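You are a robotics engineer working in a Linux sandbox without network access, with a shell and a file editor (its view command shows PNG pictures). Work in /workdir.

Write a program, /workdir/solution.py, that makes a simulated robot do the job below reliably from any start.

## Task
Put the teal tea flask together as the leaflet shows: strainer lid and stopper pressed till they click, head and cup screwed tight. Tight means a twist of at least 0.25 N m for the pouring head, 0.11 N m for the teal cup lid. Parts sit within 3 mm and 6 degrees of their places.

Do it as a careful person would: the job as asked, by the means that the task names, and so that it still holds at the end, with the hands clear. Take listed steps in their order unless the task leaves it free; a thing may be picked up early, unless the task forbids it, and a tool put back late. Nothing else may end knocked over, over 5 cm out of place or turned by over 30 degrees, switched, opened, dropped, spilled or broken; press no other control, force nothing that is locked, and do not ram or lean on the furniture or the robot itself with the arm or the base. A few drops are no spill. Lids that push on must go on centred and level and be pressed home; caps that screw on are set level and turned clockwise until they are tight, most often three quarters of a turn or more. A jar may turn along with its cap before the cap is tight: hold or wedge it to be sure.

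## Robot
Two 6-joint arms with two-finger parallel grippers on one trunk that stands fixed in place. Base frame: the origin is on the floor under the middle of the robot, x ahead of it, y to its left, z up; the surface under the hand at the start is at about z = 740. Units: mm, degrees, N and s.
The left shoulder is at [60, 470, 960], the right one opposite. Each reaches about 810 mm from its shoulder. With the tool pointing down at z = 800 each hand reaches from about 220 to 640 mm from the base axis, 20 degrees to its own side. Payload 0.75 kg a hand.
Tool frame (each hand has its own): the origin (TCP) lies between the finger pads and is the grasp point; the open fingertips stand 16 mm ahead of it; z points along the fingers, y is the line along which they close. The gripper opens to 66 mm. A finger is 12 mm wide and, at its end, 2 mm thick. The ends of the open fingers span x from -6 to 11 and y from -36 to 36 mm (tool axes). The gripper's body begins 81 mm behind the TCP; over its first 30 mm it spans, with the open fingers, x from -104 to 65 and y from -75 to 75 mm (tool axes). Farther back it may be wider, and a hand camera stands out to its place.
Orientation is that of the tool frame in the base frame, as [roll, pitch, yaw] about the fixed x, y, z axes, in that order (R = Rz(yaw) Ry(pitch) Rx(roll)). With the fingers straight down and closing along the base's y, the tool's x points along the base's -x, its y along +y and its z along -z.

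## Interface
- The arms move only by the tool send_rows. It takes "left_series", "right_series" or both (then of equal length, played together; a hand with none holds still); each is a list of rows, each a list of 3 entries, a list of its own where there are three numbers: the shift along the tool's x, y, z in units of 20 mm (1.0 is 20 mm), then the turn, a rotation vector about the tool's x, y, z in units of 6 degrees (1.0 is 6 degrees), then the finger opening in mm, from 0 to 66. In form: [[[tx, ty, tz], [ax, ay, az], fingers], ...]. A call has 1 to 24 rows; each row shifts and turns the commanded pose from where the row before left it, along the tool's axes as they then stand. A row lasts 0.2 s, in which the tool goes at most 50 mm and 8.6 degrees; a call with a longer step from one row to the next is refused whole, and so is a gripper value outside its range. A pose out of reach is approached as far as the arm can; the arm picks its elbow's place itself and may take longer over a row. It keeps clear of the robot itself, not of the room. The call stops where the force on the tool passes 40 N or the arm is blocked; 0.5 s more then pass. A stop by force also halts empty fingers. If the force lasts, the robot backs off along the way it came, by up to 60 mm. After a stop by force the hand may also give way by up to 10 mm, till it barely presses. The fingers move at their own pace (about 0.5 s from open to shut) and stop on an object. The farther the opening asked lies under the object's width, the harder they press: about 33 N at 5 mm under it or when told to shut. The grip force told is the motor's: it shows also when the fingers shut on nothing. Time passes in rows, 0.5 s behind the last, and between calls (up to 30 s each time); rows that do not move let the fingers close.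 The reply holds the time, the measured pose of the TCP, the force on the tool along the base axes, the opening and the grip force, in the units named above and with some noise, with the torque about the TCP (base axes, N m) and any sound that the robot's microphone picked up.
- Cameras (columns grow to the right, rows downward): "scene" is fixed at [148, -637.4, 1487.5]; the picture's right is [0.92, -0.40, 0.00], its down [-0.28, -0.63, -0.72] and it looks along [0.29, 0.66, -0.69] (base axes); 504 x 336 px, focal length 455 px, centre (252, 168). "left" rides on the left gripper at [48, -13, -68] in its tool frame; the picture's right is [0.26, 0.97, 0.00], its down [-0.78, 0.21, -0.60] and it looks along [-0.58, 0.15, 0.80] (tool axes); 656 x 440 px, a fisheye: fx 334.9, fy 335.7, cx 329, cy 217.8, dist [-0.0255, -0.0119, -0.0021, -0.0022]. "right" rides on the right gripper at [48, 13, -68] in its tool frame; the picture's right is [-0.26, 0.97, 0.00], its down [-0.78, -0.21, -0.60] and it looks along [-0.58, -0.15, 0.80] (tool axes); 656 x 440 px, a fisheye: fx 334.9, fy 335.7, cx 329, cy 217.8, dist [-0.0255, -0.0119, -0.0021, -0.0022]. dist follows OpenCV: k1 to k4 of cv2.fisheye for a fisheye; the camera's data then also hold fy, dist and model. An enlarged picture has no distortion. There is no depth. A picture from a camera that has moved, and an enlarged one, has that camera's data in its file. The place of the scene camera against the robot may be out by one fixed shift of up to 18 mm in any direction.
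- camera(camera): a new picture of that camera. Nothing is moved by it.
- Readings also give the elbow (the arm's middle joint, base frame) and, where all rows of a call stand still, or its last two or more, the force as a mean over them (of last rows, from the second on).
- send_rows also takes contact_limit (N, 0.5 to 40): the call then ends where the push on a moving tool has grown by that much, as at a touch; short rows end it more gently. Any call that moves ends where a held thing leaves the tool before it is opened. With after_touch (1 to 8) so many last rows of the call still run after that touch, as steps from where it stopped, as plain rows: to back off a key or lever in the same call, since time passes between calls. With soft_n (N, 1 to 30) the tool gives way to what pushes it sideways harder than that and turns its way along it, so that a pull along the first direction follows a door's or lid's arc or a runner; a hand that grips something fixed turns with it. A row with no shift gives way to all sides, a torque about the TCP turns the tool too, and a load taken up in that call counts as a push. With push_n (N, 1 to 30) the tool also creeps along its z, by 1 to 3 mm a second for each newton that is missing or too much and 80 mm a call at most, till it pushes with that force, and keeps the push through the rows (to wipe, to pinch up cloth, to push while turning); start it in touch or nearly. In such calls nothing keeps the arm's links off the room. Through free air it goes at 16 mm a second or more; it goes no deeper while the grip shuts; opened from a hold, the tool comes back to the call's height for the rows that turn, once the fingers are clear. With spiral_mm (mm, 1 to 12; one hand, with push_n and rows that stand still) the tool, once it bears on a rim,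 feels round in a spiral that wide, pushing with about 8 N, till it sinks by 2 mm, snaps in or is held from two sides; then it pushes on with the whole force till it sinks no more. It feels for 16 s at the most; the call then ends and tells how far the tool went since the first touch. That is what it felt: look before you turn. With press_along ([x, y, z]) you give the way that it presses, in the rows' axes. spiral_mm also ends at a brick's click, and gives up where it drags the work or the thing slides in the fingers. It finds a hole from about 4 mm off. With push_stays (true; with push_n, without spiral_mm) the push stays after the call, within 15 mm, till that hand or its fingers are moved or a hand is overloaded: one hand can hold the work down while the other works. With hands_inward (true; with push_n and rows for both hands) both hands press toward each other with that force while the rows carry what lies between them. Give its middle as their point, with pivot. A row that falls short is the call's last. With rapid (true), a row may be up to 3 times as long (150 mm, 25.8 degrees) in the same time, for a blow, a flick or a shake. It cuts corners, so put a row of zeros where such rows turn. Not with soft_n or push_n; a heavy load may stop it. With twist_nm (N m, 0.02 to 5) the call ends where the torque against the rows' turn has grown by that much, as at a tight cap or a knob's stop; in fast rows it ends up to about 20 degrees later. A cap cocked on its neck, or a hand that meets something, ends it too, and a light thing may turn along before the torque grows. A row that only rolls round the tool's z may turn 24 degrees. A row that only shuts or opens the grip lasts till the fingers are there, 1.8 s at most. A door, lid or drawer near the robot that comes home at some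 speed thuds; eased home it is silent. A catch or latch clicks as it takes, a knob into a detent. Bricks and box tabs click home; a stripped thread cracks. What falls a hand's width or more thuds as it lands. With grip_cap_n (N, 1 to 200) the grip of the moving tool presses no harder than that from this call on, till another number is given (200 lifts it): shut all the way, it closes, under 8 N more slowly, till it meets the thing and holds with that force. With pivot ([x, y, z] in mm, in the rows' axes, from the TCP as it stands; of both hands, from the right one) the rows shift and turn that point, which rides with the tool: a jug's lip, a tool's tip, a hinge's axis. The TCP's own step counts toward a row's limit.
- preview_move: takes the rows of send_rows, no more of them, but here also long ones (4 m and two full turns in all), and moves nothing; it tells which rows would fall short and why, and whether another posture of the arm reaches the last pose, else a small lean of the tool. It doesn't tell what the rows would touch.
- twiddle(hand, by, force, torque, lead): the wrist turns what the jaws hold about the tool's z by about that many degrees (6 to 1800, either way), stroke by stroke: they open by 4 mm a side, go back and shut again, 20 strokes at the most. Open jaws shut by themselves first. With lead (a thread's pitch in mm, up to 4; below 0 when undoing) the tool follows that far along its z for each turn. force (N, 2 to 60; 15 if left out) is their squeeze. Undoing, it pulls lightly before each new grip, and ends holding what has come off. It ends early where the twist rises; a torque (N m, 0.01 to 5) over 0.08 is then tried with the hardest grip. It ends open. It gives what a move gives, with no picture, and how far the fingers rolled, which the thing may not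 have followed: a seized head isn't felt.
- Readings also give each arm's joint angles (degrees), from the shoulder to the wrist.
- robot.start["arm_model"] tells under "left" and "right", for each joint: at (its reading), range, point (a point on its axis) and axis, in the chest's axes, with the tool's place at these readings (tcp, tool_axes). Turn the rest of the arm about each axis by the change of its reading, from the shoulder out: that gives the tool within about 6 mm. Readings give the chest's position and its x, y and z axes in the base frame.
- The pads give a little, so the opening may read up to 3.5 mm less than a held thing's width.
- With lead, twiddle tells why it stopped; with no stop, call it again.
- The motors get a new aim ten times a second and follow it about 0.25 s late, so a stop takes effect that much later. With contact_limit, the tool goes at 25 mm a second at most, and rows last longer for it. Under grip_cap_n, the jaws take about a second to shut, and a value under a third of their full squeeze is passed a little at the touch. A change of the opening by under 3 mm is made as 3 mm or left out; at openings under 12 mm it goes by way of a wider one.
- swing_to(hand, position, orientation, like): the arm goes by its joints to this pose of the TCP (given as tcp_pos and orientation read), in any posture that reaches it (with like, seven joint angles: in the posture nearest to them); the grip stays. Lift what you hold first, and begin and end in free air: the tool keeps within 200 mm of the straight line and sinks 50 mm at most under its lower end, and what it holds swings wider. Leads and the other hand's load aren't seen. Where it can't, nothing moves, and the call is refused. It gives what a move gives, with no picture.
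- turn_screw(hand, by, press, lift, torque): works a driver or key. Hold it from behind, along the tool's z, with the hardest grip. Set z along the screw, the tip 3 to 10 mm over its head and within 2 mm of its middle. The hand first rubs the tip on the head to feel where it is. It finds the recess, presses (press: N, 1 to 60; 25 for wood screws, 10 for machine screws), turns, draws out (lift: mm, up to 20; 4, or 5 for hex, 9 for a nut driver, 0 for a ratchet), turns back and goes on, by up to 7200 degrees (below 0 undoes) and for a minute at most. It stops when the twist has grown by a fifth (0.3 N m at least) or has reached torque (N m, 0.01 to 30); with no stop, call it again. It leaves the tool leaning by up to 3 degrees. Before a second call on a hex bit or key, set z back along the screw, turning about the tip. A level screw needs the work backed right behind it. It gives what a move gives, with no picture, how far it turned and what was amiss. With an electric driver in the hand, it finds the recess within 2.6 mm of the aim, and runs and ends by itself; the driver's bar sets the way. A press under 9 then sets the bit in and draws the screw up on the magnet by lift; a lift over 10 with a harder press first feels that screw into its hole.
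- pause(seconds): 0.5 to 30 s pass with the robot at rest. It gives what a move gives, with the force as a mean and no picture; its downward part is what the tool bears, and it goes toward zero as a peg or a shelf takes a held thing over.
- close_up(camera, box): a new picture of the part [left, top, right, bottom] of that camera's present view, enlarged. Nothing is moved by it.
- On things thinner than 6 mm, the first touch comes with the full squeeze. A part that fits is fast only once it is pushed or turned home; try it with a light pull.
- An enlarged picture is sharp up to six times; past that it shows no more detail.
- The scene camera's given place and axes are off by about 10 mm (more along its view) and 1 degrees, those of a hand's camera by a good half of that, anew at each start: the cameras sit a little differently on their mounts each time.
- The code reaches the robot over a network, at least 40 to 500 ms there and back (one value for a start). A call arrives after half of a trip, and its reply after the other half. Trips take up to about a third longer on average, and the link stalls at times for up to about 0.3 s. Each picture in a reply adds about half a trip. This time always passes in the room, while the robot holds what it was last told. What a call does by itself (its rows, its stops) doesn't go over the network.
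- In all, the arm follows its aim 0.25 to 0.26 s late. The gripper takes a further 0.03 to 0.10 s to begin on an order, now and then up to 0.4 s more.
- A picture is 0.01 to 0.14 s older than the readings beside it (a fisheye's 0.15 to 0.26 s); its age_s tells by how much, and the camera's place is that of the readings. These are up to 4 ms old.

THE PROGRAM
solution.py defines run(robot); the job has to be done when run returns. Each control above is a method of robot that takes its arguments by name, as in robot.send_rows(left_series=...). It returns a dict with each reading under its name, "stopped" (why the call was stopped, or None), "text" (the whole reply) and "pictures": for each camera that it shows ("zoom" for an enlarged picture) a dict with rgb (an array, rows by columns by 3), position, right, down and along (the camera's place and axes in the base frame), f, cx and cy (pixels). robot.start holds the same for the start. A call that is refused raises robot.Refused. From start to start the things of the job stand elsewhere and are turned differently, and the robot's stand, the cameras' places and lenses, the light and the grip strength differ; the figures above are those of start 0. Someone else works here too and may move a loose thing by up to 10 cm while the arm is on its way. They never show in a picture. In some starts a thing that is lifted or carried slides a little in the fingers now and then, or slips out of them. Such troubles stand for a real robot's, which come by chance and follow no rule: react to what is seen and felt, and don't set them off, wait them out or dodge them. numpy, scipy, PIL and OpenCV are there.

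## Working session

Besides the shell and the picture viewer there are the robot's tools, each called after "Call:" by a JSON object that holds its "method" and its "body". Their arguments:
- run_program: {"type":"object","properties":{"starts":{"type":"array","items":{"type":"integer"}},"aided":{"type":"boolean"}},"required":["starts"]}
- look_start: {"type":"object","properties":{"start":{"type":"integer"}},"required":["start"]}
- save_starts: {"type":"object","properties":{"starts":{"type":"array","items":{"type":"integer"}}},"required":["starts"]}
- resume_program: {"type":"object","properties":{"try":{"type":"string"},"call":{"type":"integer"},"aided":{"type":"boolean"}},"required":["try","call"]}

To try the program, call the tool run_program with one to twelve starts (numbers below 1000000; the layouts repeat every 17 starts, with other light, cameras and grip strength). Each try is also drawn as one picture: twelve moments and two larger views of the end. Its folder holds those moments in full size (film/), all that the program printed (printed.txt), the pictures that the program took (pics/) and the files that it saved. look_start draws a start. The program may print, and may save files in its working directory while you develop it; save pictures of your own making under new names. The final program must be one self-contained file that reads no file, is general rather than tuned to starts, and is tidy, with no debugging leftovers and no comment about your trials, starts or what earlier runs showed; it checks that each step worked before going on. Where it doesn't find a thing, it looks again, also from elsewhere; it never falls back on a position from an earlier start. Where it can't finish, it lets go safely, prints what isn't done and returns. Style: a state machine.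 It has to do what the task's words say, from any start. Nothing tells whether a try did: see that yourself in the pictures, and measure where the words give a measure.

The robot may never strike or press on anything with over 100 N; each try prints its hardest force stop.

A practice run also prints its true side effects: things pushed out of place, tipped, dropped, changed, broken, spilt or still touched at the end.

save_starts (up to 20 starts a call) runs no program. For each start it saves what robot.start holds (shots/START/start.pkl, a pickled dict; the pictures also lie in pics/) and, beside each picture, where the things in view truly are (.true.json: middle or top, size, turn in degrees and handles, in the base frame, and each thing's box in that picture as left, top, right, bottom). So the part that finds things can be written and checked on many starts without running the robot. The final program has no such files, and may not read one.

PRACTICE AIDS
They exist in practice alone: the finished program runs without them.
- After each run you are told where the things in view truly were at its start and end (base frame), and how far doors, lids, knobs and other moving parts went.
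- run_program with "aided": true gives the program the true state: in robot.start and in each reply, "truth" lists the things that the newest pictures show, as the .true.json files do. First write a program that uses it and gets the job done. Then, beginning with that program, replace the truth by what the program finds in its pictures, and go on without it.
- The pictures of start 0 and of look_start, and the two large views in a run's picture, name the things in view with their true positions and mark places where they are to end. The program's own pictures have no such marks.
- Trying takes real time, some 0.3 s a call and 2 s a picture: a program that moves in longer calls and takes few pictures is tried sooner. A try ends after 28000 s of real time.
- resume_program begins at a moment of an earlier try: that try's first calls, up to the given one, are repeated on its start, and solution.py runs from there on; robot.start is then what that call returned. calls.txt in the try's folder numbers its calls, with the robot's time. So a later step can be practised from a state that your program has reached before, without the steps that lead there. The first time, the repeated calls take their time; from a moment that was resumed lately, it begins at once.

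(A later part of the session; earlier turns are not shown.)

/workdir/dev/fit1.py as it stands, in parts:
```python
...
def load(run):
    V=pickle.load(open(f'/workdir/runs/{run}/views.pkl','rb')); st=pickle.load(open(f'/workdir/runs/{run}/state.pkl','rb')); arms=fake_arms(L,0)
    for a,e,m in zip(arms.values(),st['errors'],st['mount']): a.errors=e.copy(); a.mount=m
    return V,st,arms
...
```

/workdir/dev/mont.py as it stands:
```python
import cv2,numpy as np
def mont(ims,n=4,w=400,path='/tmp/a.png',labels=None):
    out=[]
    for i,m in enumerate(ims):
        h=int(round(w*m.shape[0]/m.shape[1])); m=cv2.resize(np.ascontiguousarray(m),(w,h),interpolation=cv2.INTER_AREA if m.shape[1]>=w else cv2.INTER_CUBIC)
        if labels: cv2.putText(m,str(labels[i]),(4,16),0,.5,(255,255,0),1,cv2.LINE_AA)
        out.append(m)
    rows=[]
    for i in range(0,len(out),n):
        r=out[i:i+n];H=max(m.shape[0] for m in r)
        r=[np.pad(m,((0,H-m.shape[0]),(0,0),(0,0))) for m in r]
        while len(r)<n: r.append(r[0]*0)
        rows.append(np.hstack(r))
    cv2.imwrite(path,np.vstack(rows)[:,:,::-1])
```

```bash
cd /workdir && sed -n 1,300p src/f_job.py
```

```text
# ----------------------------------------------------------------------- job

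# Poses of the left hand from which the table is searched: x, y, z, yaw and pitch.
LOOKOUTS = [(400, 420, 1060, -90, -12), (400, 170, 1050, -110, 0), (350, 210, 1050, 70, 0), (290, 200, 1050, -15, -12),
            (490, 340, 1040, 0, -10), (450, 130, 1040, -160, 0), (330, 20, 1020, -60, 0)]
ROLL_AXIS = np.array([0.7, 0, TIPS[2]])
TRIES = 5       # troubles at one step of the job before it is given up


class Job:
    """The state machine: each state is a method that returns the next one, or raises Trouble."""

    def __init__(self, robot):
        self.robot = robot
        self.arms = [Arm(robot, side) for side in SIGN]
        self.marks, self.pairs = {}, []
        self.levels = {name: REST_TOP if name in (SEAL, CARRY_RING) else TABLE for name in PARTS}
        self.station, self.rest, self.loop = None, [], None
        self.step, self.troubles, self.fastened = 0, 0, False
        self.arm, self.pitch = self.arms[0], 0
        self.held = None        # the part in the fingers, in the tool frame
        self.top = None         # the part that has been laid on the flask

    # what is known

    @property
    def name(self):
        return ORDER[self.step]

    @property
    def part(self):
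        return PARTS[self.name]

    @property
    def other(self):
        return self.arms[1 - self.arms.index(self.arm)]

    def flask(self):
        return Solid(stack(self.step), self.marks[FLASK].solid.foot)

    def waiting(self, step):
        return [self.marks[name].solid for name in ORDER[step + 1:] if name in self.marks]

    def posts(self, step):
        """The parts that wait for later steps, and the rest of the rings, as upright posts."""
        posts = [[*s.foot[:2], s.shape.radius, s.foot[2] + s.shape.height] for s in self.waiting(step)]
        return posts if ORDER[step] in (SEAL, CARRY_RING) else posts + self.rest

    def rate(self, station):
        """How well the whole job would go with the flask at this station."""
        scores = []
        for step, name in enumerate(ORDER):
            if step or station is not self.marks[FLASK].solid.foot:
                posts = self.posts(step) + flask_posts(step, station)
                scores.append(choose_grip(self.arms, step, self.marks[name].solid, posts, station, self.loop).score)
            if name in CAPS:
                scores.append(choose_hold(self.arms, station, self.posts(step)).score)
        return sum(score - 30 for score in scores) + 2 * min(scores)

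    def note(self, name, view, solid, untouched=True):
        """Takes a sighting of a standing part into the calibration, and gives the part's place after that."""
        sighting = Sighting(view, solid)
        if name in (SEAL, CARRY_RING):
            self.levels[name] = min(TABLE, REST_TOP, key=lambda level: abs(level - solid.foot[2]))
        foot = sighting.foot_on(self.levels[name])
        if not untouched or np.linalg.norm(foot - self.marks[name].solid.foot) > 11:
            self.marks[name] = Mark(solid.shape, foot, self.levels[name])
        self.pairs.append((sighting, self.marks[name]))
        calibrate(self.arms, self.pairs, (8, 3, 3))
        log("   note", name, "score %.2f" % solid.score, sighting.terms(self.marks[name])[0], solid.foot, tilt(solid.axis))  #D
        return sighting.seen.carried(*view.arm.pose(view.q))

    def measure(self, arm, solid, span, slack, screens=()):
        """Looks closely at a solid that should be within span of this place."""
        view = arm.look([solid], span + 4, screens)
        found = locate(view, solid, span, slack)
        shot(view, [found], "%.2f" % found.score)  #D
        keep(self, view, found)  #D
        if found.score < (0.45 if isinstance(solid.shape, Stack) else 0.6):
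            raise Trouble("a part isn't where it was last seen")
        return view, found

    def measure_held(self):
        """Finds the part in the fingers, also if it has slid or swung there."""
        expected = self.held.carried(*self.arm.pose())
        view = self.arm.look([expected], 14)
        found = locate(view, expected, 6, 4)
        if found.score < 0.8:
            pinch = view.p + view.R @ (TIPS - [0, 0, 3])
            swings = [view.R @ spin(1, angle) @ view.R.T for angle in range(-24, 25, 8)]
            found = max(found, *(locate(view, expected.carried(pinch - swing @ pinch + slide * view.R[:, 2], swing), 8, 6)
                                 for swing in swings for slide in (0, 8)), key=lambda solid: solid.score)
        shot(view, [found], "held %.2f" % found.score)  #D
        keep(self, view, found)  #D
        log("   held %.2f" % found.score, found.within(view.p, view.R).foot, found.within(view.p, view.R).axis, self.arm.width, "moved", found.foot - expected.foot)  #D
        if found.score < 0.6:
            raise Trouble(f"the {self.name} isn't to be seen in the fingers")
        self.held = found.within(view.p, view.R)

    def check_flask(self):
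        """Makes sure that the flask still stands under the held part."""
        view = self.arm.look([self.flask()], 8, [self.held.carried(*self.arm.pose())])
        found = fit(view, self.flask(), 0.5)
        shot(view, [found], "check %.2f" % found.score)  #D
        log("   check %.2f" % found.score, found.at(self.part.entry) - self.station - self.part.entry * UP, len(visible_contour(view, self.flask())[0]))  #D
        if found.score < 0.0:
            raise Trouble("the flask isn't where it was last seen")

    # getting about

    def over(self, arm, p, R, height):
        """A reachable place at this height over p, drawn toward the shoulder as far as needed."""
        inward = unit((SHOULDER[arm.side] - p) * [1, 1, 0])
        for pull in range(0, 150, 10):
            place = np.r_[p[:2], max(p[2], height)] + pull * inward
            if arm.solve(place - 8 * inward, R) is not None:
                return place
        raise Trouble(f"the {arm.side} arm can't rise there")

    def rise(self, arm, height):
        p, R = arm.pose()
        if p[2] < height - 5:
            arm.glide(self.over(arm, p, R, height), R, step=25)

    def park(self, arm):
        q = arm.joints_for(np.array([290, 430 * SIGN[arm.side], 1030.0]), leaning(0, 0))
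        if np.abs(q - arm.q).max() > 5:
            self.rise(arm, 985)
            arm.swing(q)

    def travel(self, p, R):
        """Takes the working hand and its load to a pose, over the top of everything."""
        arm = self.arm
        tallest = max(stack(self.step).height if self.step or not self.held else 60,
                      self.top.at(self.top.shape.height)[2] - TABLE if self.top else 0)
        height = TABLE + tallest + 30 + (np.linalg.norm(self.held.foot) if self.held else 20)
        self.rise(arm, height)
        high = self.over(arm, p, R, height)
        arm.swing(arm.joints_for(high, R))
        if np.linalg.norm(high - p) > 3:
            arm.glide(p, R, step=20)
        arm.send([], 2)

    def pose_for(self, foot, dip=0.0):
        """The tool's pose that has the held part upright with its underside here; dip lowers a ring's far side."""
        R = outward(self.arm, foot, self.pitch)
        for _ in range(2):
            R = turn(np.cross(R @ self.held.axis, unit(UP + dip * R[:, 1] * SIGN[self.arm.side]))) @ R
        return foot - R @ self.held.foot, R

    def pose_over(self, height, beyond=0.0, dip=0.0):
        """That pose for this height over the station, or so far beyond it as seen from the fingers."""
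        away = outward(self.arm, self.station, 0)[:, 1] * SIGN[self.arm.side]
        return self.pose_for(self.station + height * UP + beyond * away, dip)

    def bring(self, pose, across, along):
        self.arm.glide(*pose, step=4, rest=3)
        self.arm.settle(*pose, self.held.foot, across, along)

    def let_go(self):
        arm = self.arm
        arm.set_grip(min(self.part.width + 16, OPEN))
        self.held = None
        p, R = arm.pose()
        arm.glide(self.over(arm, p + (self.part.entry - self.part.letgo + 30) * UP, R, 0), R)

    def set_down(self, place):
        self.travel(*self.pose_for(place + 70 * UP))
        self.measure_held()
        self.arm.glide(*self.pose_for(place + 8 * UP), rest=3)
        self.arm.glide(*self.pose_for(place - 3 * UP), step=3, rest=3)
        self.let_go()

    def use_nearer_hand(self):
        self.arm = min(self.arms, key=lambda arm: np.linalg.norm(self.station - SHOULDER[arm.side]))
        self.park(self.other)

    def come_over(self, opening, height, point):
        """Brings a point of the upright working hand to this height on the part that lies on the flask."""
        arm, R = self.arm, outward(self.arm, self.station, 0)
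        arm.set_grip(OPEN)
        self.travel(self.top.at(self.top.shape.height + 18) - R @ point, R)
        self.top = self.measure(arm, self.top, 8, 1.5)[1]
        arm.set_grip(opening)
        p = self.top.at(height) - R @ point
        arm.glide(p, R, step=8, rest=3)
        arm.settle(p, R, point, 0.7, 1.8)
        return p, R

    def clear_hands(self):
        """Opens both hands, backs them off the way their fingers point, the upright one first, and parks them."""
        for arm in sorted(self.arms, key=lambda arm: arm.pose()[1][2, 2]):
            p, R = arm.pose()
            if p[2] < 980:
                arm.set_grip(min(arm.width + 16, OPEN))
                arm.glide(self.over(arm, p - (75 if tilt(-R[:, 2]) > 60 else 35) * R[:, 2], R, 0), R)
            self.park(arm)
        self.held = None

    # states

    def prepare(self):
        """Learns how each camera sits on its hand."""
        for arm in self.arms:
            self.park(arm)
            if self.troubles:
                arm.roll(30 * self.troubles, 20, rest=2)
            pictures = []
            for opening in (30, OPEN):
                arm.set_grip(opening)
                reply = self.robot.close_up(camera=arm.side, box=[160, 90, 500, 330])
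                pictures.append((reply["pictures"]["zoom"], arm.width))
            if arm.find_fingertips(pictures) < 0.7:
                raise Trouble(f"the {arm.side} camera doesn't show the fingertips clearly")
        return self.survey

    def survey(self):
        """Finds the flask and the loose parts from several sides, and with them the errors of the arms' readings."""
        shapes = {**{name: SHAPES[name] for name in ORDER[self.step:]}, FLASK: stack(self.step)}
        detections, earlier = {name: [] for name in shapes}, self.pairs
        for lookouts in (LOOKOUTS[:4], LOOKOUTS[4:]):
            for arm in self.arms:
                sign = SIGN[arm.side]
                arm.set_grip(OPEN)
                for x, y, z, yaw, pitch in lookouts:
                    yaw += 12 * (self.troubles % 3)
                    arm.swing(arm.joints_for(np.array([x, y * sign, z], float), leaning(yaw * sign, pitch)))
                    arm.send([], 2)
                    view = arm.overview()
                    keep(self, view, None)  #D
                    for name, views in detections.items():
                        found = detect(view, name, shapes[name], self.levels[name])
                        for step in (self.step - 1, self.step) if name == FLASK and self.step > 5 else ():
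                            found += detect(view, ORDER[step], stack(step + 1), TABLE, PARTS[ORDER[step]].seat)
                        views.append([Sighting(view, solid) for solid in sorted(found, key=lambda s: -s.score)])
                self.park(arm)
            for reach in (70, 25, 8):
                chosen = agree(detections, self.levels, reach)
                self.marks = {name: Mark(shapes[name], foot, self.levels[name]) for name, (foot, _) in chosen.items()}
                self.pairs = earlier + [(s, self.marks[name]) for name, (_, group) in chosen.items() for s in group]
                calibrate(self.arms, self.pairs, (30, 10, 5, 3, 3))
            log("survey", {k: (len(g), *f[:2].round().tolist()) for k, (f, g) in chosen.items()})  #D
            if len(chosen) == len(shapes) and min(len(group) for _, group in chosen.values()) > 1:
                break
        missing = [name for name in shapes if name not in self.marks]
        if missing and (not self.step or missing != [self.name]):
            raise Trouble("not found: " + ", ".join(missing))
        if not self.step:
            return self.plan
        self.station = self.marks[FLASK].solid.foot
        self.top = None
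        return self.inspect if missing else self.take

    def plan(self):
        """Chooses where the flask is put together."""
        flask, seal, ring = (self.marks[name].solid.foot for name in (FLASK, SEAL, CARRY_RING))
        self.loop = unit((ring - seal) * [1, 1, 0])
        self.rest = [[*(seal + self.loop * along)[:2], 21, REST_TOP + 6] for along in range(-15, 135, 20)]
        self.station = max([flask, *free_places(self.posts(0), 55)[:24]], key=self.rate)
        log("station", self.station, self.rate(self.station), [arm.errors for arm in self.arms])  #D
        return self.advance if self.station is flask else self.take

    def advance(self):
        self.step, self.troubles, self.fastened, self.top = self.step + 1, 0, False, None
        log("==", ORDER[self.step:][:1])  #D
        return self.take if self.step < len(ORDER) else self.finish

    def take(self):
        """Takes this step's part from the table, or off the flask if it lies there badly."""
        name, part, solid = self.name, self.part, self.top or self.marks[self.name].solid
        posts = self.posts(self.step) + ([] if self.top else flask_posts(self.step, self.station))
        _, arm, R, self.pitch = choose_grip(self.arms, self.step, solid, posts, self.station, self.loop)
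        if arm is None:
            raise Trouble(f"no hand has room to take the {name}")
        log("   grip", name, arm.side, "score %.0f yaw %.0f pitch %d" % (_, heading(-R[:, 0]), self.pitch))  #D
        self.arm, point = arm, grip_point(arm, part, self.pitch)
        screens = self.waiting(self.step) + [self.flask()] * bool(self.step)
        self.park(self.other)
        arm.set_grip(min(part.width + 22, OPEN))
        self.travel(solid.at(part.tips) - R @ point - STANDOFF * R[:, 2], R)
        view, solid = self.measure(arm, solid, 14, 4 if self.top else 1, screens)
        if name == CARRY_RING:
            self.loop = loop_direction(arm.overview(), solid)
            log("   loop", heading(self.loop), R[:, 1] @ self.loop)  #D
            if abs(R[:, 1] @ self.loop) > 0.6:
                raise Trouble("the carry ring's loop is in the fingers' way")
        if not self.top:
            solid = self.note(name, view, solid, not self.troubles)
        p = solid.at(part.tips) - R @ point - (solid.shape.height - part.tips + 12) * R[:, 2]
        arm.glide(p, R, rest=3)
        arm.settle(p, R, TIPS, 1.5, 3)
        solid = self.measure(arm, solid, 4, 1, screens)[1]
        p = solid.at(part.tips) - R @ point
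        arm.glide(p, R, step=6, rest=3)
        arm.settle(p, R, TIPS, 1.5, 0.6 if part.wall else 1.2)
        held = solid.within(*arm.pose())
        arm.set_grip(0, part.grip)
        log("   gripped", arm.width, arm.reply[arm.side + "_grasp_force"], held.foot, held.axis)  #D
```

```bash
cd /workdir && sed -n 301,560p src/f_job.py; cat src/y_run.py; cat dev/devlog.py dev/build.py dev/ed.py dev/sum.py dev/plan1.py
```

```text
        if not self.grips_part():
            raise Trouble(f"the fingers didn't close on the {name}")
        self.held, self.top = held.moved([0, point[1] - held.middle[1], 0]), None
        arm.glide(self.over(arm, p + 70 * UP, R, 0), R)
        return self.align if self.step else self.place_flask

    def grips_part(self):
        return max(self.part.width - 4.5, 1.5) < self.arm.width < self.part.width + 2

    def place_flask(self):
        self.set_down(self.station)
        self.marks[FLASK] = Mark(SHAPES[FLASK], self.station, TABLE)
        return self.advance

    def align(self):
        """Measures the held part and the flask in one pose, and brings the part over its place."""
        arm, part, flask = self.arm, self.part, self.flask()
        p, R = self.pose_for(flask.at(flask.shape.height + 25))
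        self.travel(p + 65 * R[:, 1] * SIGN[arm.side] - (part.tips + 25) * R[:, 2] * [1, 1, 0], R)
        self.measure_held()
        flask = self.note(FLASK, *self.measure(arm, flask, 12, 0.5, [self.held.carried(*arm.pose())]), False)
        self.station = flask.at(part.entry) - part.entry * UP
        arm.glide(*self.pose_over(flask.shape.height + 22))
        if self.name == SEAL:
            return self.hook
        arm.glide(*self.pose_over(part.entry + 13), step=8, rest=3)
        self.measure_held()
        self.check_flask()
        self.bring(self.pose_over(part.entry + 4), 0.45, 2)
        return self.insert

    def hook(self):
        """Dips the soft seal's far side behind the neck, draws it against the neck and lays its near side over."""
        arm, rim = self.arm, self.part.entry
        arm.glide(*self.pose_over(rim + 16, 3, 0.3), step=6, rest=3)
        self.measure_held()
        self.check_flask()
        self.bring(self.pose_over(rim + 9, 3, 0.3), 0.7, 2)
        self.bring(self.pose_over(rim - 0.5, 3, 0.3), 1, 1.2)
        free = self.held
        self.measure_held()
        bend, self.held = np.degrees(np.linalg.norm(free.axis - self.held.axis)), free
        log("   hook bend", bend)  #D
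        if bend > 8:
            raise Trouble("the seal has caught on the rim")
        self.bring(self.pose_over(rim - 0.5, -1.2, 0.3), 0.8, 1.5)
        arm.glide(*self.pose_over(self.part.letgo, -2, 0.12), step=2, rest=3)
        log("   hooked", self.held.carried(*arm.pose()).foot - self.station, arm.pose()[1][:, 1] * SIGN[arm.side])  #D
        shot(arm.look([self.held.carried(*arm.pose())], 14), [self.held.carried(*arm.pose())], "hooked")  #D
        self.let_go()
        return self.inspect

    def insert(self):
        """Lowers the part in stages, and lets go where it belongs or where it is well on and goes no farther."""
        arm, part = self.arm, self.part
        first, arm.snapped = max(part.entry - 10, part.letgo), False
        for height in np.linspace(first, part.letgo, int(np.ceil((first - part.letgo) / 22)) + 1):
            before = arm.force  #D
            arm.glide(*self.pose_over(height), step=4, rest=3)
            short = self.held.carried(*arm.pose()).foot - self.station - height * UP
            log("   lowered", height, short, arm.force - before, arm.width)  #D
            if short[2] > 6 and height == first:
                raise Trouble(f"the {self.name} doesn't go on")
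            if short[2] > 6:
                break
        self.fastened = arm.snapped and self.name in CLICKS
        self.let_go()
        return self.inspect

    def find_top(self, view, flask):
        """The part as it lies on the flask: in or over its place, or cocked on the neck."""
        part, shape = self.part, SHAPES[self.name]
        view.screens = view.screens + [flask]
        whole = len(visible_contour(view, Solid(shape, flask.at(part.seat)))[0]) + 1

        def merit(solid):
            return solid.score * min(len(visible_contour(view, solid)[0]) / whole + 0.1, 1)

        heights = np.linspace(part.seat, part.entry, int((part.entry - part.seat) / 12) + 3)
        fits = [fit(view, Solid(shape, flask.at(part.seat + rise)), 2, 5) for rise in (-1.5, 0, 1.5, 3, 4.5, 6)]
        fits += [fit(view, Solid(shape, flask.at(height)), 4) for height in heights]
        if max(map(merit, fits)) < 0.75:
            fits += [locate(view, Solid(shape, flask.at(part.entry)), 8, 4)]
            fits += [fit(view, Solid(shape, flask.at(part.entry - drop) + shift * way, UP + slope * way), 8)
                     for way in CIRCLE for drop, shift, slope in COCKED]
        top = max(fits, key=merit)
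        top.score = merit(top)
        return top

    def inspect(self):
        """Measures how the part lies on the flask, and decides what it still needs."""
        if not serves(self.arm, self.station, 0, 160):
            self.use_nearer_hand()
        arm, part, shape, flask = self.arm, self.part, SHAPES[self.name], self.flask()
        R = outward(arm, self.station, 0)
        self.top = Solid(shape, flask.at(part.entry))
        arm.set_grip(OPEN)
        self.travel(self.over(arm, self.top.at(shape.height + 35) + 45 * R[:, 0], R, 0), R)
        top = Solid(shape, flask.at(part.seat))
        view = arm.look([flask, self.top], 8)
        fingers = view.screens
        for _ in range(2):
            view.screens = fingers + [top]
            flask = locate(view, flask, 6, 0.5)
            view.screens = fingers
            top = self.find_top(view, flask)
        proud = top.foot[2] - flask.foot[2] - part.seat
        shot(view, [top], "inspect %.2f %.2f" % (flask.score, top.score))  #D
        keep(self, view, top)  #D
        log("   inspect", flask.foot, "%.2f" % flask.score, top.foot - flask.at(part.seat), "tilt", tilt(top.axis), "%.2f" % top.score, self.fastened)  #D
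        if flask.score < 0.45 or top.score < 0.62 or proud < -3.5:
            raise Trouble(f"the {self.name} isn't to be seen on the flask")
        self.top, self.station = top, np.r_[flask.foot[:2], TABLE]
        self.marks[FLASK] = Mark(flask.shape, flask.foot, TABLE)
        level, loose = tilt(top.axis) < 4, self.name in CLICKS or self.name in CAPS
        if level and (proud < 3.2 if self.fastened else proud < 2.3 and not loose):
            return self.advance
        if self.fastened:
            self.fastened = False
            raise Trouble(f"the {self.name} isn't home")
        if level and self.name in CLICKS and proud < 4.2:
            return self.press
        if level and self.name in CAPS and proud < 8.5:
            return self.hold
        if self.name == SEAL and proud + 0.38 * tilt(top.axis) < 21:
            return self.advance     # it is all round the neck, and the carry ring takes it down
        self.troubles += 1
        return self.take if self.troubles < TRIES else self.give_up

    def press(self):
        """Presses on the part with both fingertips, harder and harder, till it clicks."""
        self.use_nearer_hand()
        arm, (opening, face) = self.arm, CLICKS[self.name]
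        p, R = self.come_over(opening, face + 4, TIPS)
        arm.snapped = False
        arm.glide(p - 5.5 * UP, R, step=2)
        touch = arm.aim.copy()
        try:
            for force in (8, 15, 21, 27, 33, 52):
                arm.send([touch + arm.pressing(force, TIPS)], 2)
                log("   press", force, arm.pose()[0] - p, arm.force, arm.snapped)  #D
                if arm.snapped:
                    break
            arm.send([touch], 1)
        except Stopped:
            arm.send([], 2)
        self.fastened = arm.snapped
        arm.glide(p + 25 * UP, R)
        if not self.fastened:
            raise Trouble(f"the {self.name} hasn't clicked")
        arm.set_grip(OPEN)
        return self.inspect

    def hold(self):
        """Grips the flask's body from the side, and brings the other hand round the cap."""
        flask = self.flask()
        _, holder, R, _ = choose_hold(self.arms, flask.foot, self.posts(self.step))
        if holder is None:
            raise Trouble("no hand has room to hold the flask")
        for arm in self.arms:
            self.park(arm)
        p = flask.at(HOLD_HEIGHT) - R @ HOLD_POINT
        holder.set_grip(OPEN)
        holder.swing(holder.joints_for(p - 90 * R[:, 2] + (150 + 25 * self.troubles) * UP, R))
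        holder.glide(p - 75 * R[:, 2] + 12 * UP, R, step=15, rest=4)
        flask = self.measure(holder, flask, 10, 1, [self.top])[1]
        log("   holder sees", holder.side, heading(R[:, 2]), flask.foot - self.station, flask.axis, flask.score)  #D
        p = flask.at(HOLD_HEIGHT) - R @ HOLD_POINT
        holder.glide(p - 40 * R[:, 2], R, rest=3)
        holder.settle(p - 40 * R[:, 2], R, TIPS, 2, 3)
        holder.glide(p, R, step=10, rest=3)
        holder.settle(p, R, TIPS, 1.2, 2)
        holder.set_grip(0)
        log("   holding", holder.width, holder.force, holder.q, holder.pose()[0] - p)  #D
        if not 48 < holder.width < 54:
            raise Trouble("the fingers didn't close on the flask's body")
        self.arm = self.arms[1 - self.arms.index(holder)]
        self.come_over(OPEN, self.part.tips + 2, ROLL_AXIS)
        return self.screw

    def screw(self):
        """Runs the cap down in long strokes with a light grip, and tightens it wherever it resists."""
        arm, (tight, light, firm) = self.arm, CAPS[self.name]
        for _ in range(6):
            arm.set_grip(OPEN)
            arm.roll(-158 - arm.q[5], 22)
            arm.roll(6, 3, rest=2)
            friction = max(arm.twist, 0.04)
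            log("   stroke", arm.pose()[0], "friction", arm.twist)  #D
            arm.set_grip(0, light)
            if not self.grips_part():
                raise Trouble(f"the fingers didn't close on the {self.name}")
            try:
                arm.roll(275, 12, LEAD, twist_nm=0.08)
                resists = arm.twist > friction + 0.08
            except Stopped:
                resists = True
            log("   turned to", arm.q[5], arm.twist, arm.width, arm.force)  #D
            if resists and self.tighten(friction + tight + SPARE_TWIST, firm):
                self.fastened = True
                self.clear_hands()
                return self.inspect
        raise Trouble(f"the {self.name} doesn't get tight")

    def tighten(self, goal, grip):
        """Turns on in small steps; true once the last three readings show the twist at the goal."""
        arm, start, twists = self.arm, self.arm.q[5], [0, 0, 0]
        arm.set_grip(0, grip)
        while np.mean(twists[-3:]) < goal:
            if arm.q[5] > min(start + 25, 160) or len(twists) > 25:
                return False
            arm.roll(np.clip((goal + 0.1 - twists[-1]) * 6, 0.4, 2.5), 3, rest=2)
            twists.append(arm.twist)
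            log("   tighten", arm.q[5], "twist %.2f" % arm.twist, "goal %.2f" % goal, "holder", arm.reply[self.other.side + "_torque"][2], "grip", arm.reply[arm.side + "_grasp_force"], arm.width)  #D
        return True

    def recover(self):
        """Puts a held part down in a free place, clears the hands and starts the step again with a search."""
        arm = self.arm
        if self.held:
            arm.send([], 2)
        if self.held and self.grips_part():
            posts = self.posts(self.step) + self.rest + flask_posts(self.step, self.station)
            places = [place for place in free_places(posts, 55) if serves(arm, place, self.pitch, self.part.tips + 110)]
            if not places:
                raise Trouble(f"there is no room to put the {self.name} down")
            self.set_down(places[0])
            self.levels[self.name] = TABLE
        self.clear_hands()
        if self.troubles >= TRIES:
            return self.report
        return self.survey if self.marks else self.prepare

    def give_up(self):
        self.troubles = max(self.troubles, TRIES)
        return self.recover

    def finish(self):
        self.clear_hands()
        return self.report

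    def report(self):
        left = ORDER[max(self.step, 1):]
        print("Not done: " + ", ".join(left) if left else "The flask is put together.")

    def after(self, trouble):
        """The state that follows a trouble."""
        print(f"Trouble: {trouble}")
        log("TROUBLE", trouble)  #D
        self.troubles += 1
        return self.recover if self.troubles < TRIES + 3 else self.report


def run(robot):
    robot = _Calls(robot)  #D
    job = Job(robot)
    state = job.prepare
    if RESUME: job, state = restore(robot, RESUME)  #D
    while state:
        save(job, state)  #D
        try:
            state = state()
        except Trouble as trouble:
            state = job.after(trouble)


# ---- development helpers
import time as _time
np.set_printoptions(linewidth=220, suppress=True, precision=2)
_LOG = open("log.txt", "w"); _N = [0]; _T0 = _time.time()
def log(*a):
    print("%4.0f" % (_time.time() - _T0), *[round(float(x), 2) if isinstance(x, (float, np.floating)) else x for x in a], file=_LOG, flush=True)
def sounds(arm):
    return [l for l in arm.reply["text"].splitlines() if "sound" in l.lower() or "click" in l.lower() or "hear" in l.lower()]
def shot(view, solids, label=""):
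    im = np.ascontiguousarray(view.picture["rgb"]).copy()
    for s in solids:
        pts = visible_contour(view, s, 2.5)[0]
        for u in view.project(pts) if len(pts) else ():
            cv2.circle(im, (int(round(u[0])), int(round(u[1]))), 1, (255, 255, 0), -1)
    _N[0] += 1
    cv2.putText(im, "%d %s" % (_N[0], label), (4, 24), 0, .8, (0, 255, 0), 2, cv2.LINE_AA)
    cv2.imwrite("s%03d.jpg" % _N[0], im[:, :, ::-1]); log("      [pic %d]" % _N[0], label)
RESUME = None
class _Calls:
    """counts the robot's calls"""
    def __init__(self, robot): self._r = robot; self.n = 0; self.start = robot.start; self.Refused = robot.Refused
    def __getattr__(self, k):
        f = getattr(self._r, k)
        def g(*a, **kw):
            self.n += 1
            return f(*a, **kw)
        return g
def save(job, state):
    import pickle, copy
    names = {id(v): k for k, v in SHAPES.items()}
    d = dict(arms=[{k: v for k, v in vars(a).items() if k not in ("robot", "reply")} for a in job.arms], marks={k: m.solid.foot for k, m in job.marks.items()},
             top=job.top and (job.top.foot, job.top.axis), state=state.__name__, held=job.held and (job.held.foot, job.held.axis), arm=job.arm and job.arm.side,
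             plain={k: v for k, v in vars(job).items() if k not in ("robot", "arms", "marks", "pairs", "held", "arm", "top") and "Solid" not in repr(v) and "Arm" not in repr(v)})
    marks = list(dict.fromkeys(m for _, m in job.pairs))
    d["pairs"] = [(s.arm.side, s.q, s.score, s.enlarged, s.seen.foot, s.seen.axis, s.seen.shape.height, marks.index(m), m.solid.foot) for s, m in job.pairs]
    d["live"] = {k: marks.index(m) for k, m in job.marks.items() if m in marks}
    pickle.dump(d, open("st%04d.pkl" % job.robot.n, "wb")); log("-- call", job.robot.n, state.__name__)
def restore(robot, path):
    import pickle, types
    d = pickle.load(open(path, "rb")); n = int(path[-8:-4])
    fake = types.SimpleNamespace(start={**robot.start, "pictures": {a["side"]: a["lens"] for a in d["arms"]}})
    for a in d["arms"]:
        fake.start.setdefault(a["side"] + "_joint angles", np.zeros(7))
        for k, v in (("_tcp_pos", np.zeros(3)), ("_gripper_width", 0), ("_contact_force", np.zeros(3)), ("_torque", np.zeros(3))): fake.start.setdefault(a["side"] + k, v)
    job = Job(fake); job.robot = robot; robot.n = n; vars(job).update(d["plain"]); by = {}
    for a, v in zip(job.arms, d["arms"]): vars(a).update(v); a.robot = robot; by[a.side] = a
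    job.arm = by.get(d["arm"]); job.held = d["held"] and Solid(SHAPES[job.name], *d["held"]); marks = {}; job.top = d["top"] and Solid(SHAPES[job.name], *d["top"])
    for side, q, score, enl, foot, axis, h, i, mf in d["pairs"]:
        sh = tube(20, 10, h, .5); s = Sighting.__new__(Sighting); s.arm, s.q, s.score, s.enlarged, s.seen = by[side], q, score, enl, Solid(sh, foot, axis)
        job.pairs.append((s, marks.setdefault(i, Mark(sh, mf, mf[2]))))
    for k, f in d["marks"].items():
        job.marks[k] = marks[d["live"][k]] if k in d["live"] else Mark(SHAPES[k], f, f[2])
        job.marks[k].solid = Solid(stack(job.step) if k == FLASK and k not in d["live"] else job.marks[k].solid.shape if k == FLASK else SHAPES[k], f)
    return job, getattr(job, d["state"])
KEEP = []
def keep(job, view, solid):
    import pickle
    names = {id(v): k for k, v in SHAPES.items()}
    if solid is None: solid = Solid(SHAPES[FLASK], [0, 0, 0])
    what = names.get(id(solid.shape)) or [(names[id(s)], h) for s, h in solid.shape.members]
    pic = dict(view.picture); pic["rgb"] = cv2.imencode(".jpg", pic["rgb"], [1, 97, cv2.IMWRITE_JPEG_SAMPLING_FACTOR, cv2.IMWRITE_JPEG_SAMPLING_FACTOR_444])[1]
    KEEP.append(dict(n=_N[0], what=what, pic=pic, side=view.arm.side, q=view.q, errors=view.arm.errors.copy(), mount=view.arm.mount.copy(), width=view.arm.width,
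                     foot=solid.foot, axis=solid.axis, score=solid.score, step=job.step))
    pickle.dump(KEEP, open("views.pkl", "wb"))
import sys,glob
# usage: build.py [extra files...]  (dev build) | build.py final
args=sys.argv[1:]
final=args==['final']
fs=sorted(glob.glob('/workdir/src/[a-y]_*.py'))
if not final and args and args[0].startswith('upto='): fs=[f for f in fs if f.split('/')[-1][0]<=args[0][5]]; args=args[1:]
s=''.join(open(f).read() for f in fs+([] if final else args))
if final: s=''.join(l for l in s.splitlines(True) if not l.rstrip().endswith('#D'))
open('/workdir/solution.py','w').write(s.rstrip()+'\n')
compile(s,'solution.py','exec')
a_='/workdir/src/a_base.py'; b_='/workdir/src/b_vision.py'; c='/workdir/src/c_arm.py'; d='/workdir/src/d_bench.py'; e='/workdir/src/e_plan.py'; f='/workdir/src/f_job.py'
def sub(f,a,b):
    s=open(f).read(); assert s.count(a)==1,(s.count(a),f,a); open(f,'w').write(s.replace(a,b))
def between(f,a,b,new):
    s=open(f).read(); i=s.index(a); j=s.index(b,i) if b else len(s); open(f,'w').write(s[:i]+new+s[j:])
import sys,glob,re
import numpy as np
for d in sorted(glob.glob('/workdir/runs/'+sys.argv[1]+'_*'),key=lambda s:int(s.split('start')[-1])):
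    L=open(d+'/log.txt').read().splitlines(); out=[]; step='flask'; state=''; last=''
    for i,l in enumerate(L):
        m=re.search(r"== \['(.*)'\]",l)
        if m: step=m.group(1).split()[-1]
        m=re.search(r'-- call (\d+) (\w+)',l)
        if m: call,state=m.groups()
        m=re.search(r'\[pic (\d+)\]',l)
        if m: last=m.group(1)
        if 'TROUBLE' in l: out.append(f'T[{step}/{state}@{call} pic{last}] '+l.split('TROUBLE')[1][:34])
        m=re.search(r'held ([\d.]+) .* moved \[(.*)\]',l)
        if m:
            v=np.array(m.group(2).split(),float)
            if np.linalg.norm(v)>2.6 or float(m.group(1))<.75: out.append(f'slid[{step}/{state} pic{last}] {v.round(1)} {m.group(1)}')
        m=re.search(r'hook bend ([\d.]+)',l)
        if m: out.append('bend '+m.group(1))
        if 'HEARD' in l and 'snap' not in l: out.append(f'[{step}/{state}]'+l[8:])
        if 'STOP' in l and 'torque grew' not in l: out.append(f'[{step}/{state}]'+l[8:90])
    print(d.split('/')[-1],L[-1].split()[0]+'s',' | '.join(out[:14]))
import sys; sys.path.insert(0,'/workdir/dev')
from off import *
L=lib(); L.log=lambda *a:0
LAY=pickle.load(open('/workdir/dev/layouts.pkl','rb'))
for n,lay in LAY.items():
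    r=types.SimpleNamespace(start=pickle.load(open(f'/workdir/shots/{n%17}/start.pkl','rb')))
    job=L.Job(r); job.marks={k:L.Mark(L.SHAPES[k],lay[k],job.levels[k]) for k in L.PARTS}
    t=time.time(); job.plan(); st=job.station
    out='%2d %s %s room %.0f rate %.0f |'%(n,lay['flask body'][:2],st[:2],L.clearance(st[None],job.posts(0)),job.rate(st))
    for i,k in enumerate(L.ORDER):
        posts=job.posts(i)+L.flask_posts(i,st); s=job.marks[k].solid
        g=L.choose_grip(job.arms,i,s,posts,st,job.loop)
        if g.arm is None: out+=' FAIL'; continue
        p=s.at(L.PARTS[k].tips)-g.R@L.grip_point(g.arm,L.PARTS[k],g.pitch)
        out+=' %s%.0f/%d'%(g.arm.side[0],L.clearance(L.HAND@g.R.T+p,posts),g.pitch)
        if k in L.CAPS:
            h=L.choose_hold(job.arms,st,job.posts(i))
            out+=' [%s]'%('NONE' if h.arm is None else '%s%.0f'%(h.arm.side[0],L.wrap(L.heading(st-L.SHOULDER[h.arm.side])-L.heading(h.R[:,2]))*L.SIGN[h.arm.side]))
    print(out,'%.0fs'%(time.time()-t))
```

```bash
cd /workdir && cat dev/off.py dev/lab.py dev/pick.py; ls dev runs | head -120; time python3 dev/plan1.py
```

```text
import sys,pickle,glob,types,time
import numpy as np
np.set_printoptions(linewidth=200,suppress=True,precision=2)
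def lib(upto='y'):
    m=types.ModuleType('lib'); sys.modules['lib']=m
    src=''.join(open(f).read() for f in sorted(glob.glob('/workdir/src/[a-y]_*.py')) if f.split('/')[-1][0]<=upto)
    open('/tmp/lib.py','w').write(src); exec(compile(src,'/tmp/lib.py','exec'),m.__dict__); return m
TN={'teal flask body':'flask body','teal cup lid':'cup lid'}
def truth_feet(things):
    out={}
    for t in things:
        n=TN.get(t['name'],t['name']); c=np.array(t['centre'],float); c[2]=t['foot_top_z'][0] if 'foot_top_z' in t else c[2]-t['size'][2]/2
        if n=='carry ring': c[:2]-=14.5*np.array([np.cos(np.radians(t['yaw'])),np.sin(np.radians(t['yaw']))])
        out[n]=c
    return out
def fake_arms(L,n):
    r=types.SimpleNamespace(start=pickle.load(open(f'/workdir/shots/{n%17}/start.pkl','rb')))
    return {s:L.Arm(r,s) for s in L.SIGN}
def draw(view,solids,im=None,scale=1,col=(255,255,0)):
    import cv2
    if im is None: im=cv2.resize(view.picture['rgb'],None,fx=scale,fy=scale,interpolation=cv2.INTER_CUBIC)
    for s in solids:
        pts,_=s.contour(view.eye,2.5); pts=pts[view.shows(pts)] if len(pts) else pts
        if len(pts):
            for u in (view.project(pts)+.5)*scale-.5: cv2.circle(im,(int(round(u[0])),int(round(u[1]))),0 if scale==1 else 1,col,-1)
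    return im
"""offline helper: from lab import *; V=views('024_start3'); view,solid=mk(V[i])"""
import sys,glob,pickle,types,time,os
_src=''.join(open(f).read() for f in sorted(glob.glob('/workdir/src/[a-x]_*.py')))
exec(compile(_src,'src','exec'))
np.set_printoptions(linewidth=220, suppress=True, precision=2)
def log(*a): pass
def shot(*a): pass
def keep(*a): pass
sys.path.insert(0,'/workdir/dev')
from mont import mont
def views(run): return pickle.load(open(sorted(glob.glob('/workdir/runs/*'+run))[-1]+'/views.pkl','rb'))
def pic(V,n): return [v for v in V if v['n']==n and 'dist' not in v['pic']][0]
def mkarm(side):
    a=Arm.__new__(Arm); a.side=side; a.errors=np.zeros(11); a.mount=np.zeros(6); return a
def mk(v,arm=None):
    a=arm or mkarm(v['side']); a.errors=v['errors']; a.mount=v['mount']; a.q=v['q']; a.width=v['width']
    p=dict(v['pic']); p['rgb']=cv2.imdecode(p['rgb'],1); w=v['what']
    shape=SHAPES[w] if isinstance(w,str) else Stack([(SHAPES[n],h) for n,h in w])
    s=Solid(shape,v['foot'],v['axis']); s.score=v['score']
    return a.view(p),s
def draw(view,solids,label=''):
    im=np.ascontiguousarray(view.picture['rgb']).copy()
    for s in solids:
        pts=visible_contour(view,s,2)[0]
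        for u in view.project(pts) if len(pts) else (): cv2.circle(im,(int(round(u[0])),int(round(u[1]))),1,(255,255,0),-1)
    cv2.putText(im,label,(4,24),0,.7,(0,255,0),2,cv2.LINE_AA)
    S=max(im.shape[:2]); return cv2.copyMakeBorder(im,0,S-im.shape[0],0,S-im.shape[1],cv2.BORDER_CONSTANT)
"""pick.py cols width run:ids run:ids ..."""
import sys,glob,cv2
sys.path.insert(0,'/workdir/dev')
from mont import mont
ims=[]
for a in sys.argv[3:]:
    run,ids=a.split(':'); d=sorted(glob.glob('/workdir/runs/*'+run))[-1]
    for b in ids.split(','):
        lo,_,hi=b.partition('-')
        for i in range(int(lo),int(hi or lo)+1):
            m=cv2.imread(f'{d}/s{i:03d}.jpg')
            if m is None: continue
            m=m[:,:,::-1]; S=max(m.shape[:2]); m=cv2.copyMakeBorder(m,0,S-m.shape[0],0,S-m.shape[1],cv2.BORDER_CONSTANT)
            cv2.putText(m,run,(4,S-10),0,.9,(255,255,255),2); ims.append(m)
mont(ims,int(sys.argv[1]),int(sys.argv[2]))
dev:
base0.py
build.py
cal14.pkl
calshape.py
calshape1.py
campose.pkl
det2.py
devlog.py
ed.py
expA.py
expB.py
expC.py
expD.py
expE.py
expF.py
expG.py
expH.py
expI.py
expJ.py
expK.py
fing0.py
fing1.py
fit1.py
fit2.py
fit3.py
fits.pkl
fm0.npy
fm1.pkl
insp1.py
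kin.py
lab.py
layouts.pkl
loop1.py
mont.py
off.py
par.pkl
par1.pkl
pick.py
plan1.py
shapes0.py
shapes1.py
show.py
src_v1
src_v2
src_v3
sum.py
vis0.py

runs:
002_start0
003_start0
004_start0
005_start0
005_start3
005_start5
006_start1
006_start13
006_start9
007_start0
007_start13
007_start2
007_start7
008_start3
009_start2
009_start21
009_start3
010_start3
011_start3
012_start3
013_start3
014_start0
014_start1
014_start10
014_start13
014_start14
014_start15
014_start3
014_start8
015_start0
016_start12
016_start3
017_start12
017_start22
017_start9
018_start0
018_start3
019_start3
020_start3
021_start3
022_start3
023_start3
024_start0
024_start3
025_start1
025_start10
025_start11
025_start13
025_start2
025_start3
025_start4
025_start5
025_start6
025_start7
025_start8
025_start9
026_start0
026_start12
026_start13
026_start14
026_start15
026_start16
026_start20
026_start24
026_start26
026_start30
026_start7
026_start9
027_start9
 0 [337.  57.] [280.  20.] room 105 rate 16 | l90/0 l60/0 l29/0 l56/0 r40/27 l57/0 r29/0 [r30] r96/0 r22/0 [r30] 19s
 1 [510.  53.] [280. -40.] room 82 rate -7 | l78/18 l68/18 l37/0 l72/0 l23/0 l39/0 r141/0 [r35] l74/36 r24/0 [r35] 16s
 2 [510.  61.] [280. -80.] room 80 rate -9 | l60/18 l58/9 l35/9 l78/9 l28/18 l46/18 r25/9 [l30] r32/0 r146/0 [l30] 23s
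 3 [503. -98.] [280.  20.] room 92 rate -7 | r70/9 l22/0 l41/0 l89/0 r22/0 l46/0 l30/9 [l35] r25/27 r97/0 [r30] 18s
 4 [322.  65.] [320.  80.] room 101 rate 1 | l70/0 l25/0 l35/0 l79/0 l51/27 l84/0 r23/18 [r20] r53/36 r258/18 [r20] 10s
 5 [ 528. -294.] [280.  20.] room 82 rate -10 | r69/0 r73/0 l22/0 l32/0 r89/0 l37/18 l29/0 [r35] r41/0 r89/0 [r30] 13s
 6 [456.  87.] [280.  80.] room 82 rate -15 | l81/0 r42/9 l41/0 l91/0 r28/18 l71/18 l20/0 [r30] l74/36 r192/18 [r30] 12s
 7 [ 547. -208.] [ 340. -140.] room 123 rate -86 | r113/0 l44/36 l19/27 l23/27 r38/9 r32/27 r45/27 [l40] r31/0 r21/0 [l15] 13s
 8 [389.  59.] [320. -20.] room 146 rate 4 | l87/0 l31/36 l41/0 l89/0 r42/18 l25/18 r44/0 [l20] r92/18 r91/0 [l20] 10s
 9 [453. -16.] [ 460. -100.] room 133 rate -108 | r62/9 l60/36 l21/36 l72/36 r27/27 r13/18 r68/0 [l30] l23/36 r29/0 [l0] 13s
10 [ 420. -101.] [280. -80.] room 109 rate -11 | r60/0 r48/27 l25/9 l48/9 l74/18 l69/9 r19/0 [l30] l21/9 r192/18 [l30] 11s
11 [481.  32.] [280.  20.] room 75 rate -33 | l71/18 l85/0 l36/0 l143/0 l40/27 l28/18 r25/0 [r30] r27/36 l80/0 [r30] 14s
12 [353. 187.] [320. -20.] room 149 rate 16 | l62/0 l71/18 l24/0 l50/0 l36/0 l52/0 l36/0 [l20] l40/18 r24/9 [l20] 10s
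13 [494.  -5.] [400. -40.] room 116 rate -42 | l105/27 l59/18 l35/18 l99/18 r61/0 r24/0 r21/0 [l0] r26/36 r110/9 [l0] 22s
14 [ 415. -114.] [300. -20.] room 128 rate -45 | r90/0 l22/0 r25/9 r54/36 l34/18 l30/27 r36/0 [l25] r22/36 r76/18 [l25] 19s
15 [586. 243.] [280. 120.] room 139 rate 2 | l80/9 l62/9 l35/0 l125/0 l31/0 r35/18 l78/27 [r25] l46/9 r184/27 [r25] 12s
16 [519. -43.] [300.  20.] room 97 rate 6 | r88/18 l36/18 l26/0 l48/0 r24/0 l45/0 r53/0 [r25] r21/0 r177/18 [r25] 13s
real	4m6.540s
user	4m6.462s
sys	0m0.112s
```

View /workdir/start0/pics/000_scene.png

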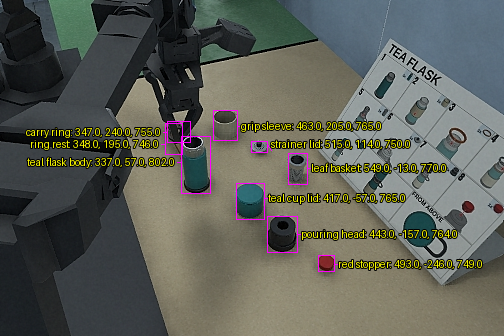

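```bash
cd /workdir && cat > /tmp/lay.py <<'E'
import pickle,numpy as np,cv2
LAY=pickle.load(open('/workdir/dev/layouts.pkl','rb'))
R={'flask body':29,'grip sleeve':29.5,'orange seal':26,'carry ring':27,'leaf basket':20,'strainer lid':20,'pouring head':29,'red stopper':15,'cup lid':29}
ims=[]
for n,lay in LAY.items():
    im=np.full((230,400,3),255,np.uint8); s=.5
    P=lambda p:(int(200-p[1]*s),int(230-(p[0]-190)*s))
    cv2.rectangle(im,P((270,90)),P((345,-90)),(200,255,200),-1)
    for k,r in R.items():
        cv2.circle(im,P(lay[k]),int(r*s),(0,0,255) if k=='flask body' else (0,0,0),1)
        cv2.putText(im,str(list(R).index(k)),(P(lay[k])[0]-5,P(lay[k])[1]+5),0,.5,(200,0,0),1)
    cv2.putText(im,str(n),(4,18),0,.7,(0,120,0),2); cv2.rectangle(im,(0,0),(399,229),(0,0,0),1)
    ims.append(im)
while len(ims)%4: ims.append(ims[0]*0)
cv2.imwrite('/tmp/a.png',np.vstack([np.hstack(ims[i:i+4]) for i in range(0,len(ims),4)]))
E
python3 /tmp/lay.py
```

```text
(no output)
```

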